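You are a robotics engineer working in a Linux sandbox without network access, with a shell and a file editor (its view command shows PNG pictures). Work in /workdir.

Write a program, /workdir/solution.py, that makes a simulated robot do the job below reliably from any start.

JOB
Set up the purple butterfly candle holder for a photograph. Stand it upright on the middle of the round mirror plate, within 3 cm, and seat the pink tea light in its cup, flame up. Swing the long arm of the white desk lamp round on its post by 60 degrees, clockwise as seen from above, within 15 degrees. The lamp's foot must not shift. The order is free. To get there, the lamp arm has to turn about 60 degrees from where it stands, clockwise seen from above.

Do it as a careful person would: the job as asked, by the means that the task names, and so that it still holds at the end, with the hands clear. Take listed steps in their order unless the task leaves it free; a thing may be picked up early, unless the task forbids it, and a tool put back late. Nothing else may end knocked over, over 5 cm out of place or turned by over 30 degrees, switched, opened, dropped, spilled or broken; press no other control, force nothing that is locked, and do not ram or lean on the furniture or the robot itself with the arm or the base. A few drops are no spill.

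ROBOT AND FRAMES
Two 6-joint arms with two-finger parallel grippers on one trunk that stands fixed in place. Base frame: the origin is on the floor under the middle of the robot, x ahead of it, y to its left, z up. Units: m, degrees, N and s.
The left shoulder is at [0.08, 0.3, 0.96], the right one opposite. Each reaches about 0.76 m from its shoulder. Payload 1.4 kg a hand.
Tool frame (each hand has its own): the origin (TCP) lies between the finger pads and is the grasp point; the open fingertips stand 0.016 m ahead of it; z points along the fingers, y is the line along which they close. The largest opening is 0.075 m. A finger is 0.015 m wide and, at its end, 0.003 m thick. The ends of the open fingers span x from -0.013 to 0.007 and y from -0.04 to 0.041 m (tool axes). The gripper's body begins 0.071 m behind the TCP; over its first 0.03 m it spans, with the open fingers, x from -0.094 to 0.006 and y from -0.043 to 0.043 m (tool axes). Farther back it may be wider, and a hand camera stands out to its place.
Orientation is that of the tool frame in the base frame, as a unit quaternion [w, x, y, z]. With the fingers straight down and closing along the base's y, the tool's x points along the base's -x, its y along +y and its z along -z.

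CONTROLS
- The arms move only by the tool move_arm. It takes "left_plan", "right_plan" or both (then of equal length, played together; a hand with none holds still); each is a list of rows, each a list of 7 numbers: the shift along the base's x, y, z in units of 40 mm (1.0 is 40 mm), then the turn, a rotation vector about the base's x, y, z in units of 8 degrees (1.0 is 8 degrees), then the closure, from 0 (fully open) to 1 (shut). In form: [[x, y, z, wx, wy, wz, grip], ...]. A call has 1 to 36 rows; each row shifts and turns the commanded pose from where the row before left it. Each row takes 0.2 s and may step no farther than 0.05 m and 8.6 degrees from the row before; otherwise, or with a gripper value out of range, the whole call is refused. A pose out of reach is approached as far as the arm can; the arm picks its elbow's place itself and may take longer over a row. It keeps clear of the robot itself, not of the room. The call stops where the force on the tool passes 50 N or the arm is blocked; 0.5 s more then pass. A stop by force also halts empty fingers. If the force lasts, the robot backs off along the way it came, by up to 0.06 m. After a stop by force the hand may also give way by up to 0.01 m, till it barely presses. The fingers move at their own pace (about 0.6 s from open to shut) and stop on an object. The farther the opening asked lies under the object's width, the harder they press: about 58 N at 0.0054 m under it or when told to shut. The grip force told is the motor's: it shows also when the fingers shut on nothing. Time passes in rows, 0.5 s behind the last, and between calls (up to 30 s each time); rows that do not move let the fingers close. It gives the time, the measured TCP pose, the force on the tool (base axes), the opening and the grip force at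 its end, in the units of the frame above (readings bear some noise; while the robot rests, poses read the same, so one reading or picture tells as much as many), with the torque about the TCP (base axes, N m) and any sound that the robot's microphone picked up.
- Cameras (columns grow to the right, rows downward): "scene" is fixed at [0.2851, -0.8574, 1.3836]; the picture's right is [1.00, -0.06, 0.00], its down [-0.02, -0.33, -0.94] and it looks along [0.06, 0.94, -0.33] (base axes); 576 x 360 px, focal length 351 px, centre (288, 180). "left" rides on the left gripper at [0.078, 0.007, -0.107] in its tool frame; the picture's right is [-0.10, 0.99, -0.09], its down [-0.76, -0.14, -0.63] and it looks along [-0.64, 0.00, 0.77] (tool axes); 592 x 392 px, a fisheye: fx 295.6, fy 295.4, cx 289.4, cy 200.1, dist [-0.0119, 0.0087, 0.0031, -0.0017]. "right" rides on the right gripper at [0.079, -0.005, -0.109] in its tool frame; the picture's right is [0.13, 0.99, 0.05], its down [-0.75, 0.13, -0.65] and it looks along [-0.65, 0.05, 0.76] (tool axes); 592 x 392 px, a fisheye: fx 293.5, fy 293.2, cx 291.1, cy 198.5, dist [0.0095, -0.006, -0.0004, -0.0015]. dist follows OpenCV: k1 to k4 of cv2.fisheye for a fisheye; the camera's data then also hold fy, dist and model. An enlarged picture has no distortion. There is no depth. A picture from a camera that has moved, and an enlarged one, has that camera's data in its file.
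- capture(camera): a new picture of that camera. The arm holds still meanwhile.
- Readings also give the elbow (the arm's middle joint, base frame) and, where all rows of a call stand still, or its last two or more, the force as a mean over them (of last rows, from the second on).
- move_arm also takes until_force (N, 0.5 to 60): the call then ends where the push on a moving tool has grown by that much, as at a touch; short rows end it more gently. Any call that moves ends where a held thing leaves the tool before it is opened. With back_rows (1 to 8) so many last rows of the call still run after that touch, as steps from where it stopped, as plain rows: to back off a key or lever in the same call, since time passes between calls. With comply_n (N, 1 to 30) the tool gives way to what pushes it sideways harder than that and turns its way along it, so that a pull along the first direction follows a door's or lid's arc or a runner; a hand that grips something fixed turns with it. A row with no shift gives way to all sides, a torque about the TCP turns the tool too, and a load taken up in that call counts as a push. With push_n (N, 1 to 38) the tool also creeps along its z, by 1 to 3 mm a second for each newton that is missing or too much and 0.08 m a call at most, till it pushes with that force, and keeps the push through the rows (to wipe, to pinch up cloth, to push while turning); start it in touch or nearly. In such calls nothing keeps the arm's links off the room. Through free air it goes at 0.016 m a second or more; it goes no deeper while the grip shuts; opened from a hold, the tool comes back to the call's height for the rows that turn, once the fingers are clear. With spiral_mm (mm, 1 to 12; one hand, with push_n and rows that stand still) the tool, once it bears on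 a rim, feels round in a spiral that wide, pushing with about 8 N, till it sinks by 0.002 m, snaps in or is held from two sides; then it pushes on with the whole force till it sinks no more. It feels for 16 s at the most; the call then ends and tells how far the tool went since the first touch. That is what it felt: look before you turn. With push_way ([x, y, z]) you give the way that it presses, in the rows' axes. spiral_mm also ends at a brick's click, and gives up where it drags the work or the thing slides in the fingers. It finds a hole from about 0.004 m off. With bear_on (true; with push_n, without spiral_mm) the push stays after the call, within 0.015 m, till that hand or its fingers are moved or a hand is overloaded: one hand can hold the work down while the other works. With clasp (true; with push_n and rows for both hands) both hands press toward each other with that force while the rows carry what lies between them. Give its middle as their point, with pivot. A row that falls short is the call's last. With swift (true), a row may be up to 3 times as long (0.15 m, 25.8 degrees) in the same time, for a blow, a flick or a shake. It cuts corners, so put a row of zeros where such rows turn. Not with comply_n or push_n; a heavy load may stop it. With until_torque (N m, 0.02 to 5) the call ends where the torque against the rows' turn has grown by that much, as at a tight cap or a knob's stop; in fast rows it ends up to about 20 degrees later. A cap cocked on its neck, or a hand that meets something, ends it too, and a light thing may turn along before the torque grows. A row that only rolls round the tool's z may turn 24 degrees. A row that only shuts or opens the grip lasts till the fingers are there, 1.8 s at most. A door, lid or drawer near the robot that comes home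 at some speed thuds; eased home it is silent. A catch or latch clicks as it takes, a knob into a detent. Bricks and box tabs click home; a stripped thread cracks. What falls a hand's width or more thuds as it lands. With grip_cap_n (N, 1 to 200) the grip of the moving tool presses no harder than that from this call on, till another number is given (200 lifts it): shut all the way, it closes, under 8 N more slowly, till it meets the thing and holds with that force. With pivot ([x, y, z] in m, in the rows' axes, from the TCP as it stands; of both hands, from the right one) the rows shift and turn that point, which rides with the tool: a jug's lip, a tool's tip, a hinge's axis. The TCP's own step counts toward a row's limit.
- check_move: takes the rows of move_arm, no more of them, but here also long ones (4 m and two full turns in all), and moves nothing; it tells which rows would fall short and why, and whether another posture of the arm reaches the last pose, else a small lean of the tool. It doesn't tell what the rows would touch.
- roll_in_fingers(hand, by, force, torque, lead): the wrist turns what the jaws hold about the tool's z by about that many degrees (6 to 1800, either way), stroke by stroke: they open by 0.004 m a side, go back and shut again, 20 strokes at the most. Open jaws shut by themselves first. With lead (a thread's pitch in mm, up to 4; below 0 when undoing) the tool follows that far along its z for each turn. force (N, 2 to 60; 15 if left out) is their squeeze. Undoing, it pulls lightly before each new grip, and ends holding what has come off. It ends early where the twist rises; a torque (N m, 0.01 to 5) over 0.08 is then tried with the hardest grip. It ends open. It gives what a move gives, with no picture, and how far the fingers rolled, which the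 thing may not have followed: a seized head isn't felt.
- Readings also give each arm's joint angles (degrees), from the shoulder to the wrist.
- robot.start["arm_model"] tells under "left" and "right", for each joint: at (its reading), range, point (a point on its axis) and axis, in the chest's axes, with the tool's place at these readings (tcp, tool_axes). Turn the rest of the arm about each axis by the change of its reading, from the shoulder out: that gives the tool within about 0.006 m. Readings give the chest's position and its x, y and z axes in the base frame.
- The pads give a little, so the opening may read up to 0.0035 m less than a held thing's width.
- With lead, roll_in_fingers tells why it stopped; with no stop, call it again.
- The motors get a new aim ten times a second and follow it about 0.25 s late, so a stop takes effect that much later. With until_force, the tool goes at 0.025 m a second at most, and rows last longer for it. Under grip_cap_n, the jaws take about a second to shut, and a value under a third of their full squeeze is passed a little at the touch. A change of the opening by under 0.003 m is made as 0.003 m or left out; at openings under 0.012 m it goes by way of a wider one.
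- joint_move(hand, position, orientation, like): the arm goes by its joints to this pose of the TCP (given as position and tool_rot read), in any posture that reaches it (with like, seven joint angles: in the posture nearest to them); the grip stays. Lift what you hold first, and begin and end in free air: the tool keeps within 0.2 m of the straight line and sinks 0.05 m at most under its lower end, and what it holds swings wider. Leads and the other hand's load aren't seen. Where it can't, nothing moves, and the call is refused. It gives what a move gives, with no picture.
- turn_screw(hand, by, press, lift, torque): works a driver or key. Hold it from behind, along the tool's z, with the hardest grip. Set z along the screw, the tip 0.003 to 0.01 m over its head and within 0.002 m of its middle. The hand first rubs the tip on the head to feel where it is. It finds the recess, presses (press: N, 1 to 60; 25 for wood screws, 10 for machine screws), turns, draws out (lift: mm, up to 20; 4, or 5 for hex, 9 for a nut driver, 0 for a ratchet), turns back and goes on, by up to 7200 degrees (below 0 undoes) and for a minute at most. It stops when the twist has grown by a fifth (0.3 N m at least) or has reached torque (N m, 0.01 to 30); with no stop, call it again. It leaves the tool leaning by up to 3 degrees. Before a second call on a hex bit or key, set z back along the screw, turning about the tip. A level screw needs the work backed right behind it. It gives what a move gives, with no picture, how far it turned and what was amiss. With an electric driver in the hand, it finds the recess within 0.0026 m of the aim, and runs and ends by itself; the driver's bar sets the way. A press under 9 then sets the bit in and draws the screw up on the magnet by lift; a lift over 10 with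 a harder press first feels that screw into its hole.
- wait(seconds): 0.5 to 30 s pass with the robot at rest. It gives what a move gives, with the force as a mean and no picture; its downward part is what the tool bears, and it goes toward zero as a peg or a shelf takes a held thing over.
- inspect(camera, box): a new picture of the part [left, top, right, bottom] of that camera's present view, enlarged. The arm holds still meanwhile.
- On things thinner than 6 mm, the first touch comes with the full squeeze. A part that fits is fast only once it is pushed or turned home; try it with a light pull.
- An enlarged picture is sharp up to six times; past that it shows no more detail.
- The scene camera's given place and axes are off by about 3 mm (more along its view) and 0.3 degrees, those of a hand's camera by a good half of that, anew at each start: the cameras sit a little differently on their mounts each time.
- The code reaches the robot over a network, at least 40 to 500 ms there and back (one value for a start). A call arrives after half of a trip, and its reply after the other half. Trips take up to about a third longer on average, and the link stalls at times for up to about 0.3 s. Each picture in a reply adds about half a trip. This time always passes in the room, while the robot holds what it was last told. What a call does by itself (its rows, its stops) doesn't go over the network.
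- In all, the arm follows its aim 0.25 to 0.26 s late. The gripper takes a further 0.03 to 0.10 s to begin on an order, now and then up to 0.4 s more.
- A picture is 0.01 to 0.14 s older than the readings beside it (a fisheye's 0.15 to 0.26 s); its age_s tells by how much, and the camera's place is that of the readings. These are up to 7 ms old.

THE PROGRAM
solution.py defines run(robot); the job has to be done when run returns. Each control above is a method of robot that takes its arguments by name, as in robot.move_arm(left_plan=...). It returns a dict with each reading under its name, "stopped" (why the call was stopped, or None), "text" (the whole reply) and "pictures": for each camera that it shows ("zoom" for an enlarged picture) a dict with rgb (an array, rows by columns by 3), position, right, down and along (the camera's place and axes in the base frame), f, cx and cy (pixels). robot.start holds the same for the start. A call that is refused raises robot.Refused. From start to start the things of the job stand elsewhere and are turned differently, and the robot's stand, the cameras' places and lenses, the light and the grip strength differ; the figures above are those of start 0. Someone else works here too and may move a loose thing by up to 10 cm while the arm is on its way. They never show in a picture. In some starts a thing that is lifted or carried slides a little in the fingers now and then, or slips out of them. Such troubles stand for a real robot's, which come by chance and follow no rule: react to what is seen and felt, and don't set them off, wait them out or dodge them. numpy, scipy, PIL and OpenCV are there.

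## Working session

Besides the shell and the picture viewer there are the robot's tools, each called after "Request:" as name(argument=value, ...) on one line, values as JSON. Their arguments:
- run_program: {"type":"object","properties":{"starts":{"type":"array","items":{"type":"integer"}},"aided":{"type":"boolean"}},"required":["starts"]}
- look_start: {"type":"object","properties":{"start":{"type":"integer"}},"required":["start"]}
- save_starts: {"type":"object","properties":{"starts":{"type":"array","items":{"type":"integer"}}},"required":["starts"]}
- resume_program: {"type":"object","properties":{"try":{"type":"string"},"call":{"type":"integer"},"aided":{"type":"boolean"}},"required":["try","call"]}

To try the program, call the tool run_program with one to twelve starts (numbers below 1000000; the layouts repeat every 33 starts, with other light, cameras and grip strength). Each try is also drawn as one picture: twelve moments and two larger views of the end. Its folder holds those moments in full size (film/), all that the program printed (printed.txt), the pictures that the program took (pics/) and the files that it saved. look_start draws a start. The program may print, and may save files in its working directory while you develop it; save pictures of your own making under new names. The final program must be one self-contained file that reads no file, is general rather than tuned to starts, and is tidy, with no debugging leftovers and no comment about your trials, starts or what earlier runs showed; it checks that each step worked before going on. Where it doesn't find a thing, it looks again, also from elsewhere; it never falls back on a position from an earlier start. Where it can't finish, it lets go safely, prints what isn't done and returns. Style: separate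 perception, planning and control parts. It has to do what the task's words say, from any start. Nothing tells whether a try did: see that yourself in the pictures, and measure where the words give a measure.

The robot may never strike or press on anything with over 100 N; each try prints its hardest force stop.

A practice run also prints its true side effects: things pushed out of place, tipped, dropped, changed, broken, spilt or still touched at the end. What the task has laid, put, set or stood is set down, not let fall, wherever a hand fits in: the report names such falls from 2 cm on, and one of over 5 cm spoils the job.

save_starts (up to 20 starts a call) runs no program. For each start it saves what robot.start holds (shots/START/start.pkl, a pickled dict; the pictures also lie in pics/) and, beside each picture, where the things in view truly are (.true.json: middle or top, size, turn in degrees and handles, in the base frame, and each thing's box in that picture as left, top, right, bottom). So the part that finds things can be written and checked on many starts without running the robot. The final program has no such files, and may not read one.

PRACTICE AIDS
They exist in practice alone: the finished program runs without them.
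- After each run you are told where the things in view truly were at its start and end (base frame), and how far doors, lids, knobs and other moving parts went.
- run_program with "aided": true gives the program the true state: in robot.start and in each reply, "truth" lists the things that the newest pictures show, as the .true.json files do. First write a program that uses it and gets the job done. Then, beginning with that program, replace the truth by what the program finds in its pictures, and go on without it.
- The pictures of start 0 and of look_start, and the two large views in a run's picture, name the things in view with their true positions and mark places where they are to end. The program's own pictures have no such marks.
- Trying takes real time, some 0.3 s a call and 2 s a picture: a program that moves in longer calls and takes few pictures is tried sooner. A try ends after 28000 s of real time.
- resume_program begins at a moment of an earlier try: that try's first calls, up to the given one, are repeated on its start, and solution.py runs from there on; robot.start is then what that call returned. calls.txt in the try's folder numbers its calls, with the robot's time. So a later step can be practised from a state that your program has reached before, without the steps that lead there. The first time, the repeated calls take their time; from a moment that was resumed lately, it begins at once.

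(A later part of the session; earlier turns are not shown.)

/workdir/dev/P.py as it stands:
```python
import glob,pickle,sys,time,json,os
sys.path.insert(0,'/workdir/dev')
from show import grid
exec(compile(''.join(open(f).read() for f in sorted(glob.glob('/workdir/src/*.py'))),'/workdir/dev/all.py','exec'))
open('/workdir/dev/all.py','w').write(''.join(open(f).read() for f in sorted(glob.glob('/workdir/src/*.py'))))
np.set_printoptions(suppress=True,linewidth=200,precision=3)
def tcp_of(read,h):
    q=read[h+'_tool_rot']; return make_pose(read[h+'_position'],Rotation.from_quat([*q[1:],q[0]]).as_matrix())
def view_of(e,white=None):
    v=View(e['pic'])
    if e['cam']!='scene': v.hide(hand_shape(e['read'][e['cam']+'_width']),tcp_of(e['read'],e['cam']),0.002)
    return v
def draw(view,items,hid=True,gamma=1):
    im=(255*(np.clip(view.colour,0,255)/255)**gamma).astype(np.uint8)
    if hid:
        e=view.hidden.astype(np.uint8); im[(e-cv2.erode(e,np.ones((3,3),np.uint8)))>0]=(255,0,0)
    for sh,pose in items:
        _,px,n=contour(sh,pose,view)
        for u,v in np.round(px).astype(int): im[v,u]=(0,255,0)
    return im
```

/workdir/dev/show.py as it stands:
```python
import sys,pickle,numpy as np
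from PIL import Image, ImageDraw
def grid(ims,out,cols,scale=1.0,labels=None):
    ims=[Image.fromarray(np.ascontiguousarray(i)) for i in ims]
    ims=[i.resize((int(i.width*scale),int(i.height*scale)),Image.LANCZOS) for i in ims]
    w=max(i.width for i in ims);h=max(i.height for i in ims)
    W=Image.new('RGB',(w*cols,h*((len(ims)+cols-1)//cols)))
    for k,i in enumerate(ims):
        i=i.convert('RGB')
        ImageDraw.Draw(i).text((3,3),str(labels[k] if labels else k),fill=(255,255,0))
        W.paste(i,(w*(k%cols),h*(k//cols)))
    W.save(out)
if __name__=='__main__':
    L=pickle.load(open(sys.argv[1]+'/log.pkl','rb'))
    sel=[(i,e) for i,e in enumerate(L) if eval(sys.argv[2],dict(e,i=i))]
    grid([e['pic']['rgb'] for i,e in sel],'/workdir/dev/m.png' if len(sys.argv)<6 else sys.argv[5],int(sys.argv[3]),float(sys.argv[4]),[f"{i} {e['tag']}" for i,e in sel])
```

Request:
run_program(starts=[1,2,3,4,8,11,13,18], aided=true)

```text
start 1: the program ran to its end; ended at 17 s after 20 calls; force stops 0; side effects: none; picture: runs/007_start1/film.png
truly, at the start (base frame, m): plain butterfly candle holder middle [0.374, -0.095, 0.818], turned -76.0 degrees; mirror candle plate top [0.334, 0.031, 0.767], turned -31.0 degrees; pink battery tea light middle [0.372, 0.256, 0.783], turned 102.0 degrees; plain holder cup top [0.382, -0.093, 0.768], turned -68.0 degrees; lamp arm middle [0.69, -0.082, 1.176], turned to 50.0 degrees (shut -60.0, open 60.0); hot glue stick middle [0.431, 0.352, 0.769], turned 118.0 degrees; hot glue stick middle [0.468, 0.165, 0.877], turned 5.0 degrees; glue gun switch middle [0.488, 0.166, 0.897], slid to 0.0 (shut 0.0, open 0.007); glue gun trigger middle [0.508, 0.168, 0.842], slid to -0.0 (shut 0.0, open 0.008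); cordless glue gun middle [0.526, 0.169, 0.83], turned 5.0 degrees; hot glue stick middle [0.503, 0.405, 0.768], turned 120.0 degrees; silicone glue mat middle [0.52, 0.205, 0.765], turned -93.0 degrees; glue gun charger cord middle [0.638, -0.158, 0.773]; mirror candle plate middle [0.334, 0.031, 0.766], turned -31.0 degrees; hot glue stick middle [0.445, -0.02, 0.77], turned -73.0 degrees; hot glue stick middle [0.457, -0.019, 0.77], turned -73.0 degrees
truly, at the end (base frame, m): plain butterfly candle holder middle [0.374, -0.095, 0.818], turned -76.0 degrees; mirror candle plate top [0.334, 0.031, 0.767], turned -31.0 degrees; pink battery tea light middle [0.372, 0.256, 0.783], turned 102.0 degrees; plain holder cup top [0.382, -0.093, 0.768], turned -68.0 degrees; lamp arm middle [0.69, -0.082, 1.176], turned to 50.0 degrees (shut -60.0, open 60.0); glue gun switch middle [0.488, 0.166, 0.897], slid to 0.0 (shut 0.0, open 0.007); hot glue stick middle [0.468, 0.165, 0.877], turned 5.0 degrees; glue gun trigger middle [0.508, 0.168, 0.842], slid to -0.0 (shut 0.0, open 0.008); cordless glue gun middle [0.526, 0.169, 0.83], turned 5.0 degrees; hot glue stick middle [0.431, 0.352, 0.769], turned 118.0 degrees; silicone glue mat middle [0.52, 0.205, 0.765], turned -93.0 degrees; hot glue stick middle [0.503, 0.405, 0.768], turned 120.0 degrees; mirror candle plate middle [0.334, 0.031, 0.766], turned -31.0 degrees; hot glue stick middle [0.445, -0.02, 0.77], turned -73.0 degrees; glue gun charger cord middle [0.638, -0.158, 0.773]; hot glue stick middle [0.457, -0.019, 0.77], turned -73.0 degrees
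truly, parts that move: lamp arm turns from -60 (shut) to 60 (open) degrees: 50 at the start, 50 to 50 on the way, 50 at the end; glue gun switch slides from 0 (shut) to 7 (open) mm: 0 at the start, 0 to 0 on the way, 0 at the end; glue gun trigger slides from 0 (shut) to 8 (open) mm: -0 at the start, -0 to -0 on the way, -0 at the end

start 2: the program ran to its end; ended at 27 s after 20 calls; force stops 0; side effects: none; picture: runs/007_start2/film.png
truly, at the start (base frame, m): plain butterfly candle holder middle [0.356, -0.243, 0.815], turned -99.0 degrees; mirror candle plate top [0.388, 0.13, 0.764], turned 161.0 degrees; pink battery tea light middle [0.437, 0.251, 0.78], turned -93.0 degrees; plain holder cup top [0.364, -0.245, 0.765], turned -91.0 degrees; lamp arm middle [0.749, -0.121, 1.173], turned to 50.0 degrees (shut -60.0, open 60.0); mirror candle plate middle [0.388, 0.13, 0.763], turned 161.0 degrees; hot glue stick middle [0.577, 0.316, 0.766], turned 116.0 degrees; hot glue stick middle [0.612, 0.146, 0.874], turned 19.0 degrees; glue gun switch middle [0.631, 0.153, 0.894], slid to 0.0 (shut 0.0, open 0.007); hot glue stick middle [0.65, 0.312, 0.766], turned 82.0 degrees; cordless glue gun middle [0.667, 0.165, 0.827], turned 19.0 degrees; glue gun trigger middle [0.649, 0.159, 0.839], slid to -0.0 (shut 0.0, open 0.008); silicone glue mat middle [0.652, 0.198, 0.762], turned -79.0 degrees; hot glue stick middle [0.495, 0.008, 0.767], turned -136.0 degrees; hot glue stick middle [0.508, -0.011, 0.767], turned -136.0 degrees; hot glue stick middle [0.501, -0.001, 0.767], turned -136.0 degrees
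truly, at the end (base frame, m): plain butterfly candle holder middle [0.356, -0.243, 0.815], turned -99.0 degrees; mirror candle plate top [0.388, 0.13, 0.764], turned 161.0 degrees; pink battery tea light middle [0.437, 0.251, 0.78], turned -93.0 degrees; plain holder cup top [0.364, -0.245, 0.765], turned -91.0 degrees; lamp arm middle [0.749, -0.121, 1.173], turned to 50.0 degrees (shut -60.0, open 60.0); hot glue stick middle [0.612, 0.146, 0.874], turned 19.0 degrees; glue gun switch middle [0.631, 0.153, 0.894], slid to 0.0 (shut 0.0, open 0.007); mirror candle plate middle [0.388, 0.13, 0.763], turned 161.0 degrees; hot glue stick middle [0.577, 0.316, 0.766], turned 116.0 degrees; glue gun trigger middle [0.649, 0.159, 0.839], slid to -0.0 (shut 0.0, open 0.008); cordless glue gun middle [0.667, 0.165, 0.827], turned 19.0 degrees; hot glue stick middle [0.65, 0.312, 0.766], turned 82.0 degrees; silicone glue mat middle [0.652, 0.198, 0.762], turned -79.0 degrees; hot glue stick middle [0.495, 0.008, 0.767], turned -136.0 degrees; hot glue stick middle [0.501, -0.001, 0.767], turned -136.0 degrees; glue stick tray middle [0.503, -0.001, 0.77], turned -136.0 degrees
truly, parts that move: lamp arm turns from -60 (shut) to 60 (open) degrees: 50 at the start, 50 to 50 on the way, 50 at the end; glue gun switch slides from 0 (shut) to 7 (open) mm: 0 at the start, 0 to 0 on the way, 0 at the end; glue gun trigger slides from 0 (shut) to 8 (open) mm: -0 at the start, -0 to -0 on the way, -0 at the end

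start 3: the program ran to its end; ended at 18 s after 20 calls; force stops 0; side effects: none; picture: runs/007_start3/film.png
truly, at the start (base frame, m): plain butterfly candle holder middle [0.46, 0.102, 0.815], turned -58.0 degrees; mirror candle plate top [0.29, 0.302, 0.764], turned -119.0 degrees; pink battery tea light middle [0.212, 0.389, 0.78], turned -99.0 degrees; plain holder cup top [0.467, 0.107, 0.765], turned -50.0 degrees; lamp arm middle [0.666, 0.385, 1.173], turned to 50.0 degrees (shut -60.0, open 60.0); hot glue stick middle [0.426, 0.268, 0.767], turned -61.0 degrees; glue stick tray middle [0.437, 0.274, 0.77], turned -61.0 degrees; hot glue stick middle [0.438, 0.272, 0.767], turned -61.0 degrees; hot glue stick middle [0.45, 0.276, 0.767], turned -61.0 degrees; hot glue stick middle [0.391, 0.463, 0.874], turned 67.0 degrees; mirror candle plate middle [0.29, 0.302, 0.763], turned -119.0 degrees; glue gun charger middle [0.532, 0.293, 0.772], turned -37.0 degrees; glue gun switch middle [0.399, 0.482, 0.894], slid to 0.0 (shut 0.0, open 0.007); cordless glue gun middle [0.414, 0.517, 0.827], turned 67.0 degrees; silicone glue mat middle [0.379, 0.527, 0.762], turned -31.0 degrees; glue gun charger cord middle [0.667, 0.268, 0.77]
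truly, at the end (base frame, m): plain butterfly candle holder middle [0.46, 0.102, 0.815], turned -58.0 degrees; mirror candle plate top [0.29, 0.302, 0.764], turned -119.0 degrees; pink battery tea light middle [0.212, 0.389, 0.78], turned -99.0 degrees; plain holder cup top [0.467, 0.107, 0.765], turned -50.0 degrees; lamp arm middle [0.666, 0.385, 1.173], turned to 50.0 degrees (shut -60.0, open 60.0); hot glue stick middle [0.426, 0.268, 0.767], turned -61.0 degrees; hot glue stick middle [0.438, 0.272, 0.767], turned -61.0 degrees; glue stick tray middle [0.437, 0.274, 0.77], turned -61.0 degrees; hot glue stick middle [0.45, 0.276, 0.767], turned -61.0 degrees; mirror candle plate middle [0.29, 0.302, 0.763], turned -119.0 degrees; glue gun charger middle [0.532, 0.293, 0.772], turned -37.0 degrees; cordless glue gun middle [0.414, 0.517, 0.827], turned 67.0 degrees; silicone glue mat middle [0.379, 0.527, 0.762], turned -31.0 degrees; glue gun charger cord middle [0.667, 0.268, 0.77]; glue gun charger plug middle [0.76, 0.305, 0.773], turned -49.0 degrees; hot glue stick middle [0.209, 0.586, 0.765], turned 168.0 degrees
truly, parts that move: lamp arm turns from -60 (shut) to 60 (open) degrees: 50 at the start, 50 to 50 on the way, 50 at the end; glue gun switch slides from 0 (shut) to 7 (open) mm: 0 at the start, 0 to 0 on the way, 0 at the end

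start 4: the program ran to its end; ended at 17 s after 20 calls; force stops 0; side effects: none; picture: runs/007_start4/film.png
truly, at the start (base frame, m): plain butterfly candle holder middle [0.416, -0.138, 0.822], turned -79.0 degrees; mirror candle plate top [0.371, 0.011, 0.771], turned 128.0 degrees; pink battery tea light middle [0.482, 0.201, 0.787], turned 173.0 degrees; plain holder cup top [0.424, -0.137, 0.772], turned -71.0 degrees; lamp arm middle [0.725, -0.159, 1.18], turned to 50.0 degrees (shut -60.0, open 60.0); hot glue stick middle [0.525, 0.284, 0.772], turned 113.0 degrees; hot glue stick middle [0.602, 0.293, 0.773], turned 122.0 degrees; hot glue stick middle [0.592, 0.123, 0.881], turned -8.0 degrees; glue gun switch middle [0.612, 0.121, 0.901], slid to 0.0 (shut 0.0, open 0.007); hot glue stick middle [0.513, -0.06, 0.774], turned -99.0 degrees; hot glue stick middle [0.525, -0.064, 0.774], turned -99.0 degrees; glue stick tray middle [0.527, -0.062, 0.778], turned -99.0 degrees; hot glue stick middle [0.538, -0.068, 0.774], turned -99.0 degrees; glue gun charger cord middle [0.663, -0.225, 0.777]; cordless glue gun middle [0.649, 0.116, 0.834], turned -8.0 degrees; glue gun trigger middle [0.631, 0.118, 0.846], slid to -0.0 (shut 0.0, open 0.008)
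truly, at the end (base frame, m): plain butterfly candle holder middle [0.416, -0.138, 0.822], turned -79.0 degrees; mirror candle plate top [0.371, 0.011, 0.771], turned 128.0 degrees; pink battery tea light middle [0.482, 0.201, 0.787], turned 173.0 degrees; plain holder cup top [0.424, -0.137, 0.772], turned -71.0 degrees; lamp arm middle [0.725, -0.159, 1.18], turned to 50.0 degrees (shut -60.0, open 60.0); hot glue stick middle [0.592, 0.123, 0.881], turned -8.0 degrees; hot glue stick middle [0.525, 0.284, 0.772], turned 113.0 degrees; glue gun switch middle [0.612, 0.121, 0.901], slid to 0.0 (shut 0.0, open 0.007); hot glue stick middle [0.602, 0.293, 0.773], turned 122.0 degrees; hot glue stick middle [0.513, -0.06, 0.774], turned -99.0 degrees; hot glue stick middle [0.525, -0.064, 0.774], turned -99.0 degrees; glue stick tray middle [0.527, -0.062, 0.778], turned -99.0 degrees; hot glue stick middle [0.538, -0.068, 0.774], turned -99.0 degrees; glue gun trigger middle [0.631, 0.118, 0.846], slid to -0.0 (shut 0.0, open 0.008); cordless glue gun middle [0.649, 0.116, 0.834], turned -8.0 degrees; glue gun charger cord middle [0.663, -0.225, 0.777]
truly, parts that move: lamp arm turns from -60 (shut) to 60 (open) degrees: 50 at the start, 50 to 50 on the way, 50 at the end; glue gun switch slides from 0 (shut) to 7 (open) mm: 0 at the start, 0 to 0 on the way, 0 at the end; glue gun trigger slides from 0 (shut) to 8 (open) mm: -0 at the start, -0 to -0 on the way, -0 at the end

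start 8: the program ran to its end; ended at 18 s after 20 calls; force stops 0; side effects: none; picture: runs/007_start8/film.png
truly, at the start (base frame, m): plain butterfly candle holder middle [0.388, -0.08, 0.81], turned -87.0 degrees; mirror candle plate top [0.255, -0.028, 0.76], turned 40.0 degrees; pink battery tea light middle [0.243, 0.256, 0.775], turned 170.0 degrees; plain holder cup top [0.396, -0.079, 0.761], turned -79.0 degrees; lamp arm middle [0.695, -0.042, 1.169], turned to 50.0 degrees (shut -60.0, open 60.0); hot glue stick middle [0.428, 0.202, 0.869], turned 2.0 degrees; glue gun trigger middle [0.468, 0.203, 0.834], slid to -0.0 (shut 0.0, open 0.008); cordless glue gun middle [0.486, 0.204, 0.822], turned 2.0 degrees; silicone glue mat middle [0.482, 0.24, 0.757], turned -96.0 degrees; hot glue stick middle [0.501, 0.368, 0.761], turned 132.0 degrees; hot glue stick middle [0.548, 0.381, 0.761], turned 138.0 degrees; hot glue stick middle [0.468, 0.013, 0.762], turned -87.0 degrees; glue stick tray middle [0.481, 0.013, 0.766], turned -87.0 degrees; hot glue stick middle [0.48, 0.011, 0.762], turned -87.0 degrees; glue gun charger cord middle [0.639, -0.119, 0.765]; hot glue stick middle [0.492, 0.01, 0.762], turned -87.0 degrees
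truly, at the end (base frame, m): plain butterfly candle holder middle [0.388, -0.08, 0.81], turned -87.0 degrees; mirror candle plate top [0.255, -0.028, 0.76], turned 40.0 degrees; pink battery tea light middle [0.243, 0.256, 0.775], turned 170.0 degrees; plain holder cup top [0.396, -0.079, 0.761], turned -79.0 degrees; lamp arm middle [0.695, -0.042, 1.169], turned to 50.0 degrees (shut -60.0, open 60.0); glue gun switch middle [0.448, 0.202, 0.89], slid to 0.0 (shut 0.0, open 0.007); hot glue stick middle [0.428, 0.202, 0.869], turned 2.0 degrees; glue gun trigger middle [0.468, 0.203, 0.834], slid to -0.0 (shut 0.0, open 0.008); cordless glue gun middle [0.486, 0.204, 0.822], turned 2.0 degrees; silicone glue mat middle [0.482, 0.24, 0.757], turned -96.0 degrees; hot glue stick middle [0.501, 0.368, 0.761], turned 132.0 degrees; hot glue stick middle [0.548, 0.381, 0.761], turned 138.0 degrees; hot glue stick middle [0.468, 0.013, 0.762], turned -87.0 degrees; glue gun charger cord middle [0.639, -0.119, 0.765]; glue stick tray middle [0.481, 0.013, 0.766], turned -87.0 degrees; hot glue stick middle [0.48, 0.011, 0.762], turned -87.0 degrees
truly, parts that move: lamp arm turns from -60 (shut) to 60 (open) degrees: 50 at the start, 50 to 50 on the way, 50 at the end; glue gun trigger slides from 0 (shut) to 8 (open) mm: -0 at the start, -0 to -0 on the way, -0 at the end; glue gun switch slides from 0 (shut) to 7 (open) mm: 0 at the start, 0 to 0 on the way, 0 at the end

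start 11: the program ran to its end; ended at 22 s after 20 calls; force stops 0; side effects: none; picture: runs/007_start11/film.png
truly, at the start (base frame, m): plain butterfly candle holder middle [0.309, -0.166, 0.813], turned -75.0 degrees; mirror candle plate top [0.224, 0.031, 0.762], turned 144.0 degrees; pink battery tea light middle [0.198, 0.205, 0.778], turned -119.0 degrees; plain holder cup top [0.317, -0.163, 0.763], turned -67.0 degrees; lamp arm middle [0.654, -0.173, 1.171], turned to 50.0 degrees (shut -60.0, open 60.0); hot glue stick middle [0.482, 0.299, 0.763], turned 143.0 degrees; hot glue stick middle [0.466, 0.247, 0.764], turned 114.0 degrees; glue gun charger cord middle [0.593, -0.242, 0.768]; hot glue stick middle [0.446, -0.097, 0.765], turned -93.0 degrees; hot glue stick middle [0.435, -0.094, 0.765], turned -93.0 degrees; hot glue stick middle [0.458, -0.099, 0.765], turned -93.0 degrees; glue stick tray middle [0.447, -0.095, 0.769], turned -93.0 degrees; silicone glue mat middle [0.553, 0.125, 0.76], turned -66.0 degrees; glue gun switch middle [0.543, 0.076, 0.892], slid to 0.0 (shut 0.0, open 0.007); hot glue stick middle [0.526, 0.066, 0.872], turned 32.0 degrees; glue gun charger middle [0.55, -0.107, 0.77], turned -94.0 degrees
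truly, at the end (base frame, m): plain butterfly candle holder middle [0.309, -0.166, 0.813], turned -75.0 degrees; mirror candle plate top [0.224, 0.031, 0.762], turned 144.0 degrees; pink battery tea light middle [0.198, 0.205, 0.778], turned -119.0 degrees; plain holder cup top [0.317, -0.163, 0.763], turned -67.0 degrees; lamp arm middle [0.654, -0.173, 1.171], turned to 50.0 degrees (shut -60.0, open 60.0); hot glue stick middle [0.466, 0.247, 0.764], turned 114.0 degrees; hot glue stick middle [0.482, 0.299, 0.763], turned 143.0 degrees; glue gun switch middle [0.543, 0.076, 0.892], slid to 0.0 (shut 0.0, open 0.007); hot glue stick middle [0.526, 0.066, 0.872], turned 32.0 degrees; glue gun trigger middle [0.559, 0.087, 0.837], slid to -0.0 (shut 0.0, open 0.008); hot glue stick middle [0.446, -0.097, 0.765], turned -93.0 degrees; hot glue stick middle [0.435, -0.094, 0.765], turned -93.0 degrees; hot glue stick middle [0.458, -0.099, 0.765], turned -93.0 degrees; glue gun charger cord middle [0.593, -0.242, 0.768]; glue stick tray middle [0.447, -0.095, 0.769], turned -93.0 degrees; cordless glue gun middle [0.575, 0.096, 0.825], turned 32.0 degrees
truly, parts that move: lamp arm turns from -60 (shut) to 60 (open) degrees: 50 at the start, 50 to 50 on the way, 50 at the end; glue gun switch slides from 0 (shut) to 7 (open) mm: 0 at the start, 0 to 0 on the way, 0 at the end; glue gun trigger slides from 0 (shut) to 8 (open) mm: -0 at the start, -0 to -0 on the way, -0 at the end

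start 13: the program ran to its end; ended at 21 s after 20 calls; force stops 0; side effects: none; picture: runs/007_start13/film.png
truly, at the start (base frame, m): plain butterfly candle holder middle [0.508, -0.21, 0.82], turned -65.0 degrees; mirror candle plate top [0.293, 0.062, 0.77], turned 78.0 degrees; pink battery tea light middle [0.317, 0.308, 0.785], turned 172.0 degrees; plain holder cup top [0.515, -0.206, 0.771], turned -57.0 degrees; lamp arm middle [0.749, -0.075, 1.178], turned to 50.0 degrees (shut -60.0, open 60.0); hot glue stick middle [0.475, 0.319, 0.771], turned 120.0 degrees; hot glue stick middle [0.532, 0.354, 0.771], turned 152.0 degrees; hot glue stick middle [0.617, 0.174, 0.879], turned 60.0 degrees; silicone glue mat middle [0.612, 0.24, 0.767], turned -37.0 degrees; glue gun switch middle [0.627, 0.192, 0.9], slid to 0.0 (shut 0.0, open 0.007); glue gun trigger middle [0.637, 0.209, 0.844], slid to -0.0 (shut 0.0, open 0.008); cordless glue gun middle [0.646, 0.225, 0.832], turned 60.0 degrees; mirror candle plate middle [0.293, 0.062, 0.768], turned 78.0 degrees; hot glue stick middle [0.489, -0.031, 0.772], turned -60.0 degrees; hot glue stick middle [0.5, -0.027, 0.772], turned -60.0 degrees; glue stick tray middle [0.5, -0.025, 0.776], turned -60.0 degrees
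truly, at the end (base frame, m): plain butterfly candle holder middle [0.508, -0.21, 0.82], turned -65.0 degrees; mirror candle plate top [0.293, 0.062, 0.77], turned 78.0 degrees; pink battery tea light middle [0.317, 0.308, 0.785], turned 172.0 degrees; plain holder cup top [0.515, -0.206, 0.771], turned -57.0 degrees; lamp arm middle [0.749, -0.075, 1.178], turned to 50.0 degrees (shut -60.0, open 60.0); hot glue stick middle [0.475, 0.319, 0.771], turned 120.0 degrees; glue gun switch middle [0.627, 0.192, 0.9], slid to 0.0 (shut 0.0, open 0.007); hot glue stick middle [0.617, 0.174, 0.879], turned 60.0 degrees; hot glue stick middle [0.532, 0.354, 0.771], turned 152.0 degrees; glue gun trigger middle [0.637, 0.209, 0.844], slid to -0.0 (shut 0.0, open 0.008); cordless glue gun middle [0.646, 0.225, 0.832], turned 60.0 degrees; silicone glue mat middle [0.612, 0.24, 0.767], turned -37.0 degrees; mirror candle plate middle [0.293, 0.062, 0.768], turned 78.0 degrees; hot glue stick middle [0.489, -0.031, 0.772], turned -60.0 degrees; hot glue stick middle [0.5, -0.027, 0.772], turned -60.0 degrees; glue stick tray middle [0.5, -0.025, 0.776], turned -60.0 degrees
truly, parts that move: lamp arm turns from -60 (shut) to 60 (open) degrees: 50 at the start, 50 to 50 on the way, 50 at the end; glue gun switch slides from 0 (shut) to 7 (open) mm: 0 at the start, 0 to 0 on the way, 0 at the end; glue gun trigger slides from 0 (shut) to 8 (open) mm: -0 at the start, -0 to -0 on the way, -0 at the end

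start 18: the program ran to its end; ended at 21 s after 20 calls; force stops 0; side effects: none; picture: runs/007_start18/film.png
truly, at the start (base frame, m): plain butterfly candle holder middle [0.494, -0.238, 0.812], turned -83.0 degrees; mirror candle plate top [0.396, -0.026, 0.762], turned 122.0 degrees; pink battery tea light middle [0.419, 0.232, 0.777], turned 43.0 degrees; plain holder cup top [0.502, -0.237, 0.763], turned -75.0 degrees; lamp arm middle [0.738, -0.154, 1.171], turned to 50.0 degrees (shut -60.0, open 60.0); hot glue stick middle [0.549, 0.245, 0.763], turned 137.0 degrees; hot glue stick middle [0.57, 0.133, 0.871], turned -14.0 degrees; hot glue stick middle [0.617, 0.28, 0.764], turned 80.0 degrees; glue gun switch middle [0.589, 0.128, 0.892], slid to 0.0 (shut 0.0, open 0.007); hot glue stick middle [0.502, -0.078, 0.764], turned -96.0 degrees; hot glue stick middle [0.514, -0.081, 0.764], turned -96.0 degrees; glue stick tray middle [0.515, -0.079, 0.768], turned -96.0 degrees; hot glue stick middle [0.526, -0.085, 0.764], turned -96.0 degrees; cordless glue gun middle [0.626, 0.119, 0.824], turned -14.0 degrees; glue gun trigger middle [0.608, 0.124, 0.836], slid to -0.0 (shut 0.0, open 0.008); mirror candle plate middle [0.396, -0.026, 0.76], turned 122.0 degrees
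truly, at the end (base frame, m): plain butterfly candle holder middle [0.494, -0.238, 0.812], turned -83.0 degrees; mirror candle plate top [0.396, -0.026, 0.762], turned 122.0 degrees; pink battery tea light middle [0.419, 0.232, 0.777], turned 43.0 degrees; plain holder cup top [0.502, -0.237, 0.763], turned -75.0 degrees; lamp arm middle [0.738, -0.154, 1.171], turned to 50.0 degrees (shut -60.0, open 60.0); hot glue stick middle [0.57, 0.133, 0.871], turned -14.0 degrees; glue gun switch middle [0.589, 0.128, 0.892], slid to 0.0 (shut 0.0, open 0.007); hot glue stick middle [0.549, 0.245, 0.763], turned 137.0 degrees; glue gun trigger middle [0.608, 0.124, 0.836], slid to -0.0 (shut 0.0, open 0.008); cordless glue gun middle [0.626, 0.119, 0.824], turned -14.0 degrees; hot glue stick middle [0.617, 0.28, 0.764], turned 80.0 degrees; hot glue stick middle [0.502, -0.078, 0.764], turned -96.0 degrees; hot glue stick middle [0.514, -0.081, 0.764], turned -96.0 degrees; glue stick tray middle [0.515, -0.079, 0.768], turned -96.0 degrees; hot glue stick middle [0.526, -0.085, 0.764], turned -96.0 degrees; mirror candle plate middle [0.396, -0.026, 0.76], turned 122.0 degrees
truly, parts that move: lamp arm turns from -60 (shut) to 60 (open) degrees: 50 at the start, 50 to 50 on the way, 50 at the end; glue gun switch slides from 0 (shut) to 7 (open) mm: 0 at the start, 0 to 0 on the way, 0 at the end; glue gun trigger slides from 0 (shut) to 8 (open) mm: -0 at the start, -0 to -0 on the way, -0 at the end
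```

```bash
cd /workdir
python3 dev/show.py runs/007_start1 "tag in('s0','l') or (tag=='s1' and cam=='left')" 3 1
```

```text
(no output)
```

View /workdir/dev/m.png

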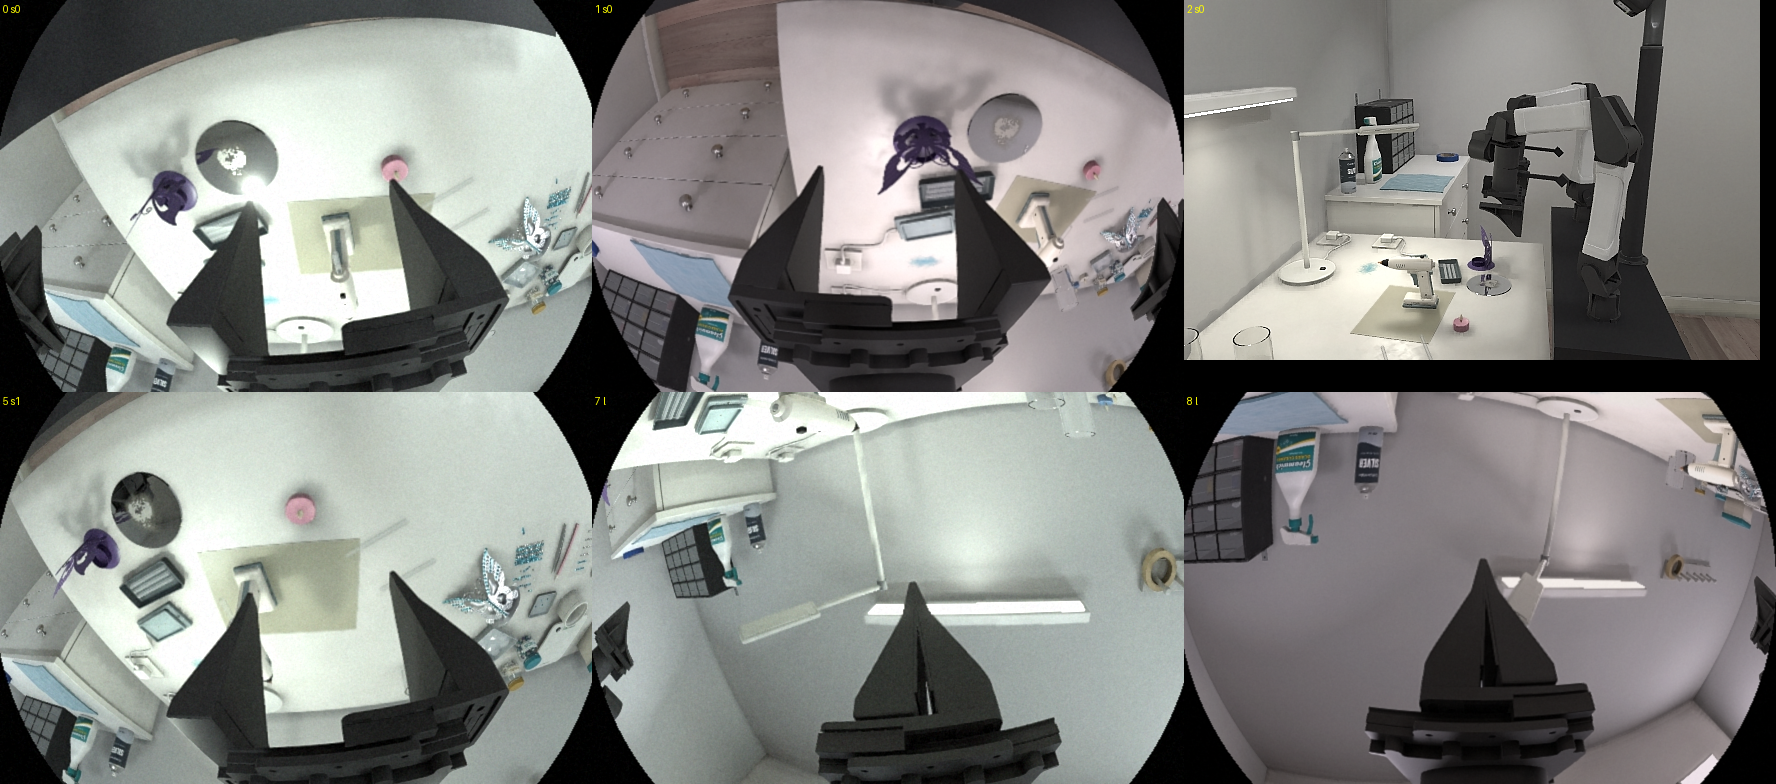

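```bash
cd /workdir && ls -R src dev | head -50 && cat src/10_base.py src/20_shapes.py
```

```text
dev:
P.py
all.py
ba.py
col.py
e1.py
e2.py
e3.py
e4.py
holder_cams.pkl
layouts.pkl
lib0.py
m.png
m2.png
mont.py
scene0.png
scene1.png
scene2.png
show.py
summ.py
t1.py
t2.py
t3.py
tri.py
wing.py

src:
10_base.py
20_shapes.py
30_perception.py
50_kin.py
"""Set up the butterfly candle holder on the mirror, seat the tea light, swing the lamp's arm.

The parts, in order: geometry and shapes, perception, planning, control, the job.
Poses are 4 x 4 matrices in the base frame; lengths are in metres and angles in degrees.
"""
import itertools
from dataclasses import dataclass

import cv2
import numpy as np
from scipy.optimize import least_squares
from scipy.spatial.transform import Rotation

# ======================================================================================
# Geometry
# ======================================================================================

UP = np.array([0.0, 0.0, 1.0])


def unit(v):
    return v / (np.linalg.norm(v, axis=-1, keepdims=True) + 1e-12)


def wrap(angle):
    return (angle + 180.0) % 360.0 - 180.0


def turn(rotvec):
    return cv2.Rodrigues(np.radians(np.asarray(rotvec, float)))[0]


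def turn_between(start, end):
    """The rotation vector, in base axes, that takes one pose's orientation to another's."""
    return Rotation.from_matrix(end[:3, :3] @ start[:3, :3].T).as_rotvec(degrees=True)


def make_pose(position=(0, 0, 0), rotation=None, yaw=0.0):
    pose = np.eye(4)
    pose[:3, :3] = turn([0, 0, yaw]) if rotation is None else rotation
    pose[:3, 3] = position
    return pose


def inverse(pose):
    return make_pose(-pose[:3, :3].T @ pose[:3, 3], pose[:3, :3].T)


def place(pose, points):
    return np.asarray(points, float) @ pose[:3, :3].T + pose[:3, 3]


def moved(pose, shift=(0, 0, 0), rotvec=(0, 0, 0)):
    """The pose shifted, and turned about its own origin, in base axes."""
    return make_pose(pose[:3, 3] + shift, turn(rotvec) @ pose[:3, :3])


def blend(start, end, part):
    return moved(start, part * (end[:3, 3] - start[:3, 3]), part * turn_between(start, end))


def bearing(v):
    return np.degrees(np.arctan2(v[1], v[0]))


def heading(angle):
    return np.array([np.cos(np.radians(angle)), np.sin(np.radians(angle)), 0.0])


def tilt_of(pose):
    return np.degrees(np.arccos(np.clip(pose[2, 2], -1, 1)))


def ring(radius, z, x=0.0, count=72):
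    a = np.linspace(0, 2 * np.pi, count, endpoint=False)
    return np.c_[x + radius * np.cos(a), radius * np.sin(a), np.full(count, z)]


def resample(loop, spacing):
    """Evenly spaced points on a closed line."""
    closed = np.vstack([loop, loop[:1]])
    length = np.r_[0, np.cumsum(np.linalg.norm(np.diff(closed, axis=0), axis=1))]
    at = np.linspace(0, length[-1], max(8, int(length[-1] / spacing)), endpoint=False)
    return np.stack([np.interp(at, length, column) for column in closed.T], axis=1)


# ======================================================================================
# Shapes of the things. Each has its origin in the middle of its underside and z up.
# ======================================================================================


@dataclass
class Shape:
    """Convex solids (point sets) and flat sheets (an outline, then its holes)."""
    solids: list
    sheets: list = ()
    hue: float = None       # of its colour, if it has one
    spacing: float = 0.002  # between the points at which its outline is measured


DISC_RADIUS = 0.0425
CUP_X, CUP_FLOOR, CUP_RIM, CUP_RADIUS = 0.008, 0.004, 0.018, 0.0215
WING_ROOT, WING_SWEEP = -0.031, 24.0
WING_MM = (
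    [(0, 3), (0, 61), (3, 60), (4.5, 55.5), (8, 62), (14, 70), (20, 78), (30, 89), (40, 97), (50, 102),
     (60, 106), (66, 107.5), (69, 107), (67, 103), (64, 100), (62, 93), (61.5, 80), (60, 68), (57, 58),
     (51, 49), (43, 45), (36, 41), (39, 36), (40, 29), (39, 22), (38, 19), (43, 16), (45, 10), (42, 4.5),
     (37, 3), (33, 5), (30, 10), (24, 8), (16, 4.5), (9, 7), (5, 3)],
    [(10, 57), (20, 70), (28, 78.5), (34, 81.5), (39, 81), (42, 74), (40, 67), (36.5, 64), (36, 57),
     (34, 52), (28, 48.5), (22, 47.5), (13, 50), (22, 50.5), (28, 53), (30.5, 57), (30.5, 64), (31.5, 69),
     (30, 73), (27, 73), (20, 67)],
    [(8, 36.5), (10, 32), (14, 29), (20, 31), (22, 35), (19, 39), (14, 42.5), (20, 41.5), (25, 37),
     (27, 31), (26, 25), (21, 22.5), (18, 18.5), (13, 19), (10, 24)])


def wing(side):
    span = heading(side * (90 - WING_SWEEP))
    return [[WING_ROOT, 0, 0] + np.array(loop) / 1000 @ np.array([span, UP]) for loop in WING_MM]


# The holder's x points from the butterfly to the cup.
HOLDER = Shape(solids=[np.vstack([ring(DISC_RADIUS, 0), ring(DISC_RADIUS, 0.001)]),
                       np.vstack([ring(CUP_RADIUS, CUP_FLOOR, CUP_X), ring(CUP_RADIUS, CUP_RIM, CUP_X)])],
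               sheets=[wing(1), wing(-1)], hue=258)

LIGHT_RADIUS, LIGHT_HEIGHT, FLAME_TIP = 0.019, 0.018, 0.037
LIGHT = Shape(solids=[np.vstack([ring(LIGHT_RADIUS - 0.001, 0), ring(LIGHT_RADIUS, 0.001),
                                 ring(LIGHT_RADIUS, LIGHT_HEIGHT - 0.0015),
                                 ring(LIGHT_RADIUS - 0.001, LIGHT_HEIGHT)])],
              hue=335, spacing=0.001)

MIRROR_RADIUS, MIRROR_HEIGHT = 0.0635, 0.003
MIRROR = Shape(solids=[np.vstack([ring(MIRROR_RADIUS, 0), ring(MIRROR_RADIUS, MIRROR_HEIGHT)])], spacing=0.003)


def box(x, y, z):
    return np.array(list(itertools.product(x, y, z)), float)


FINGERTIP = 0.016


def hand_shape(opening):
    """Fingers, body and camera of a hand, in its tool frame."""
    def section(side, z, front, back, thickness):
        return box((front, back), (side * opening / 2, side * (opening / 2 + thickness)), (z,))

    levels = [(FINGERTIP, 0.004, -0.004, 0.003), (-0.012, 0.005, -0.029, 0.009),
              (-0.038, 0.006, -0.056, 0.016), (-0.054, 0.006, -0.094, 0.020), (-0.072, 0.006, -0.094, 0.022)]
    fingers = [np.vstack([section(side, *a), section(side, *b)])
               for side in (1, -1) for a, b in zip(levels, levels[1:])]
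    return Shape(fingers + [box((0.006, -0.094), (-0.043, 0.043), (-0.071, -0.101))], spacing=0.006)
```

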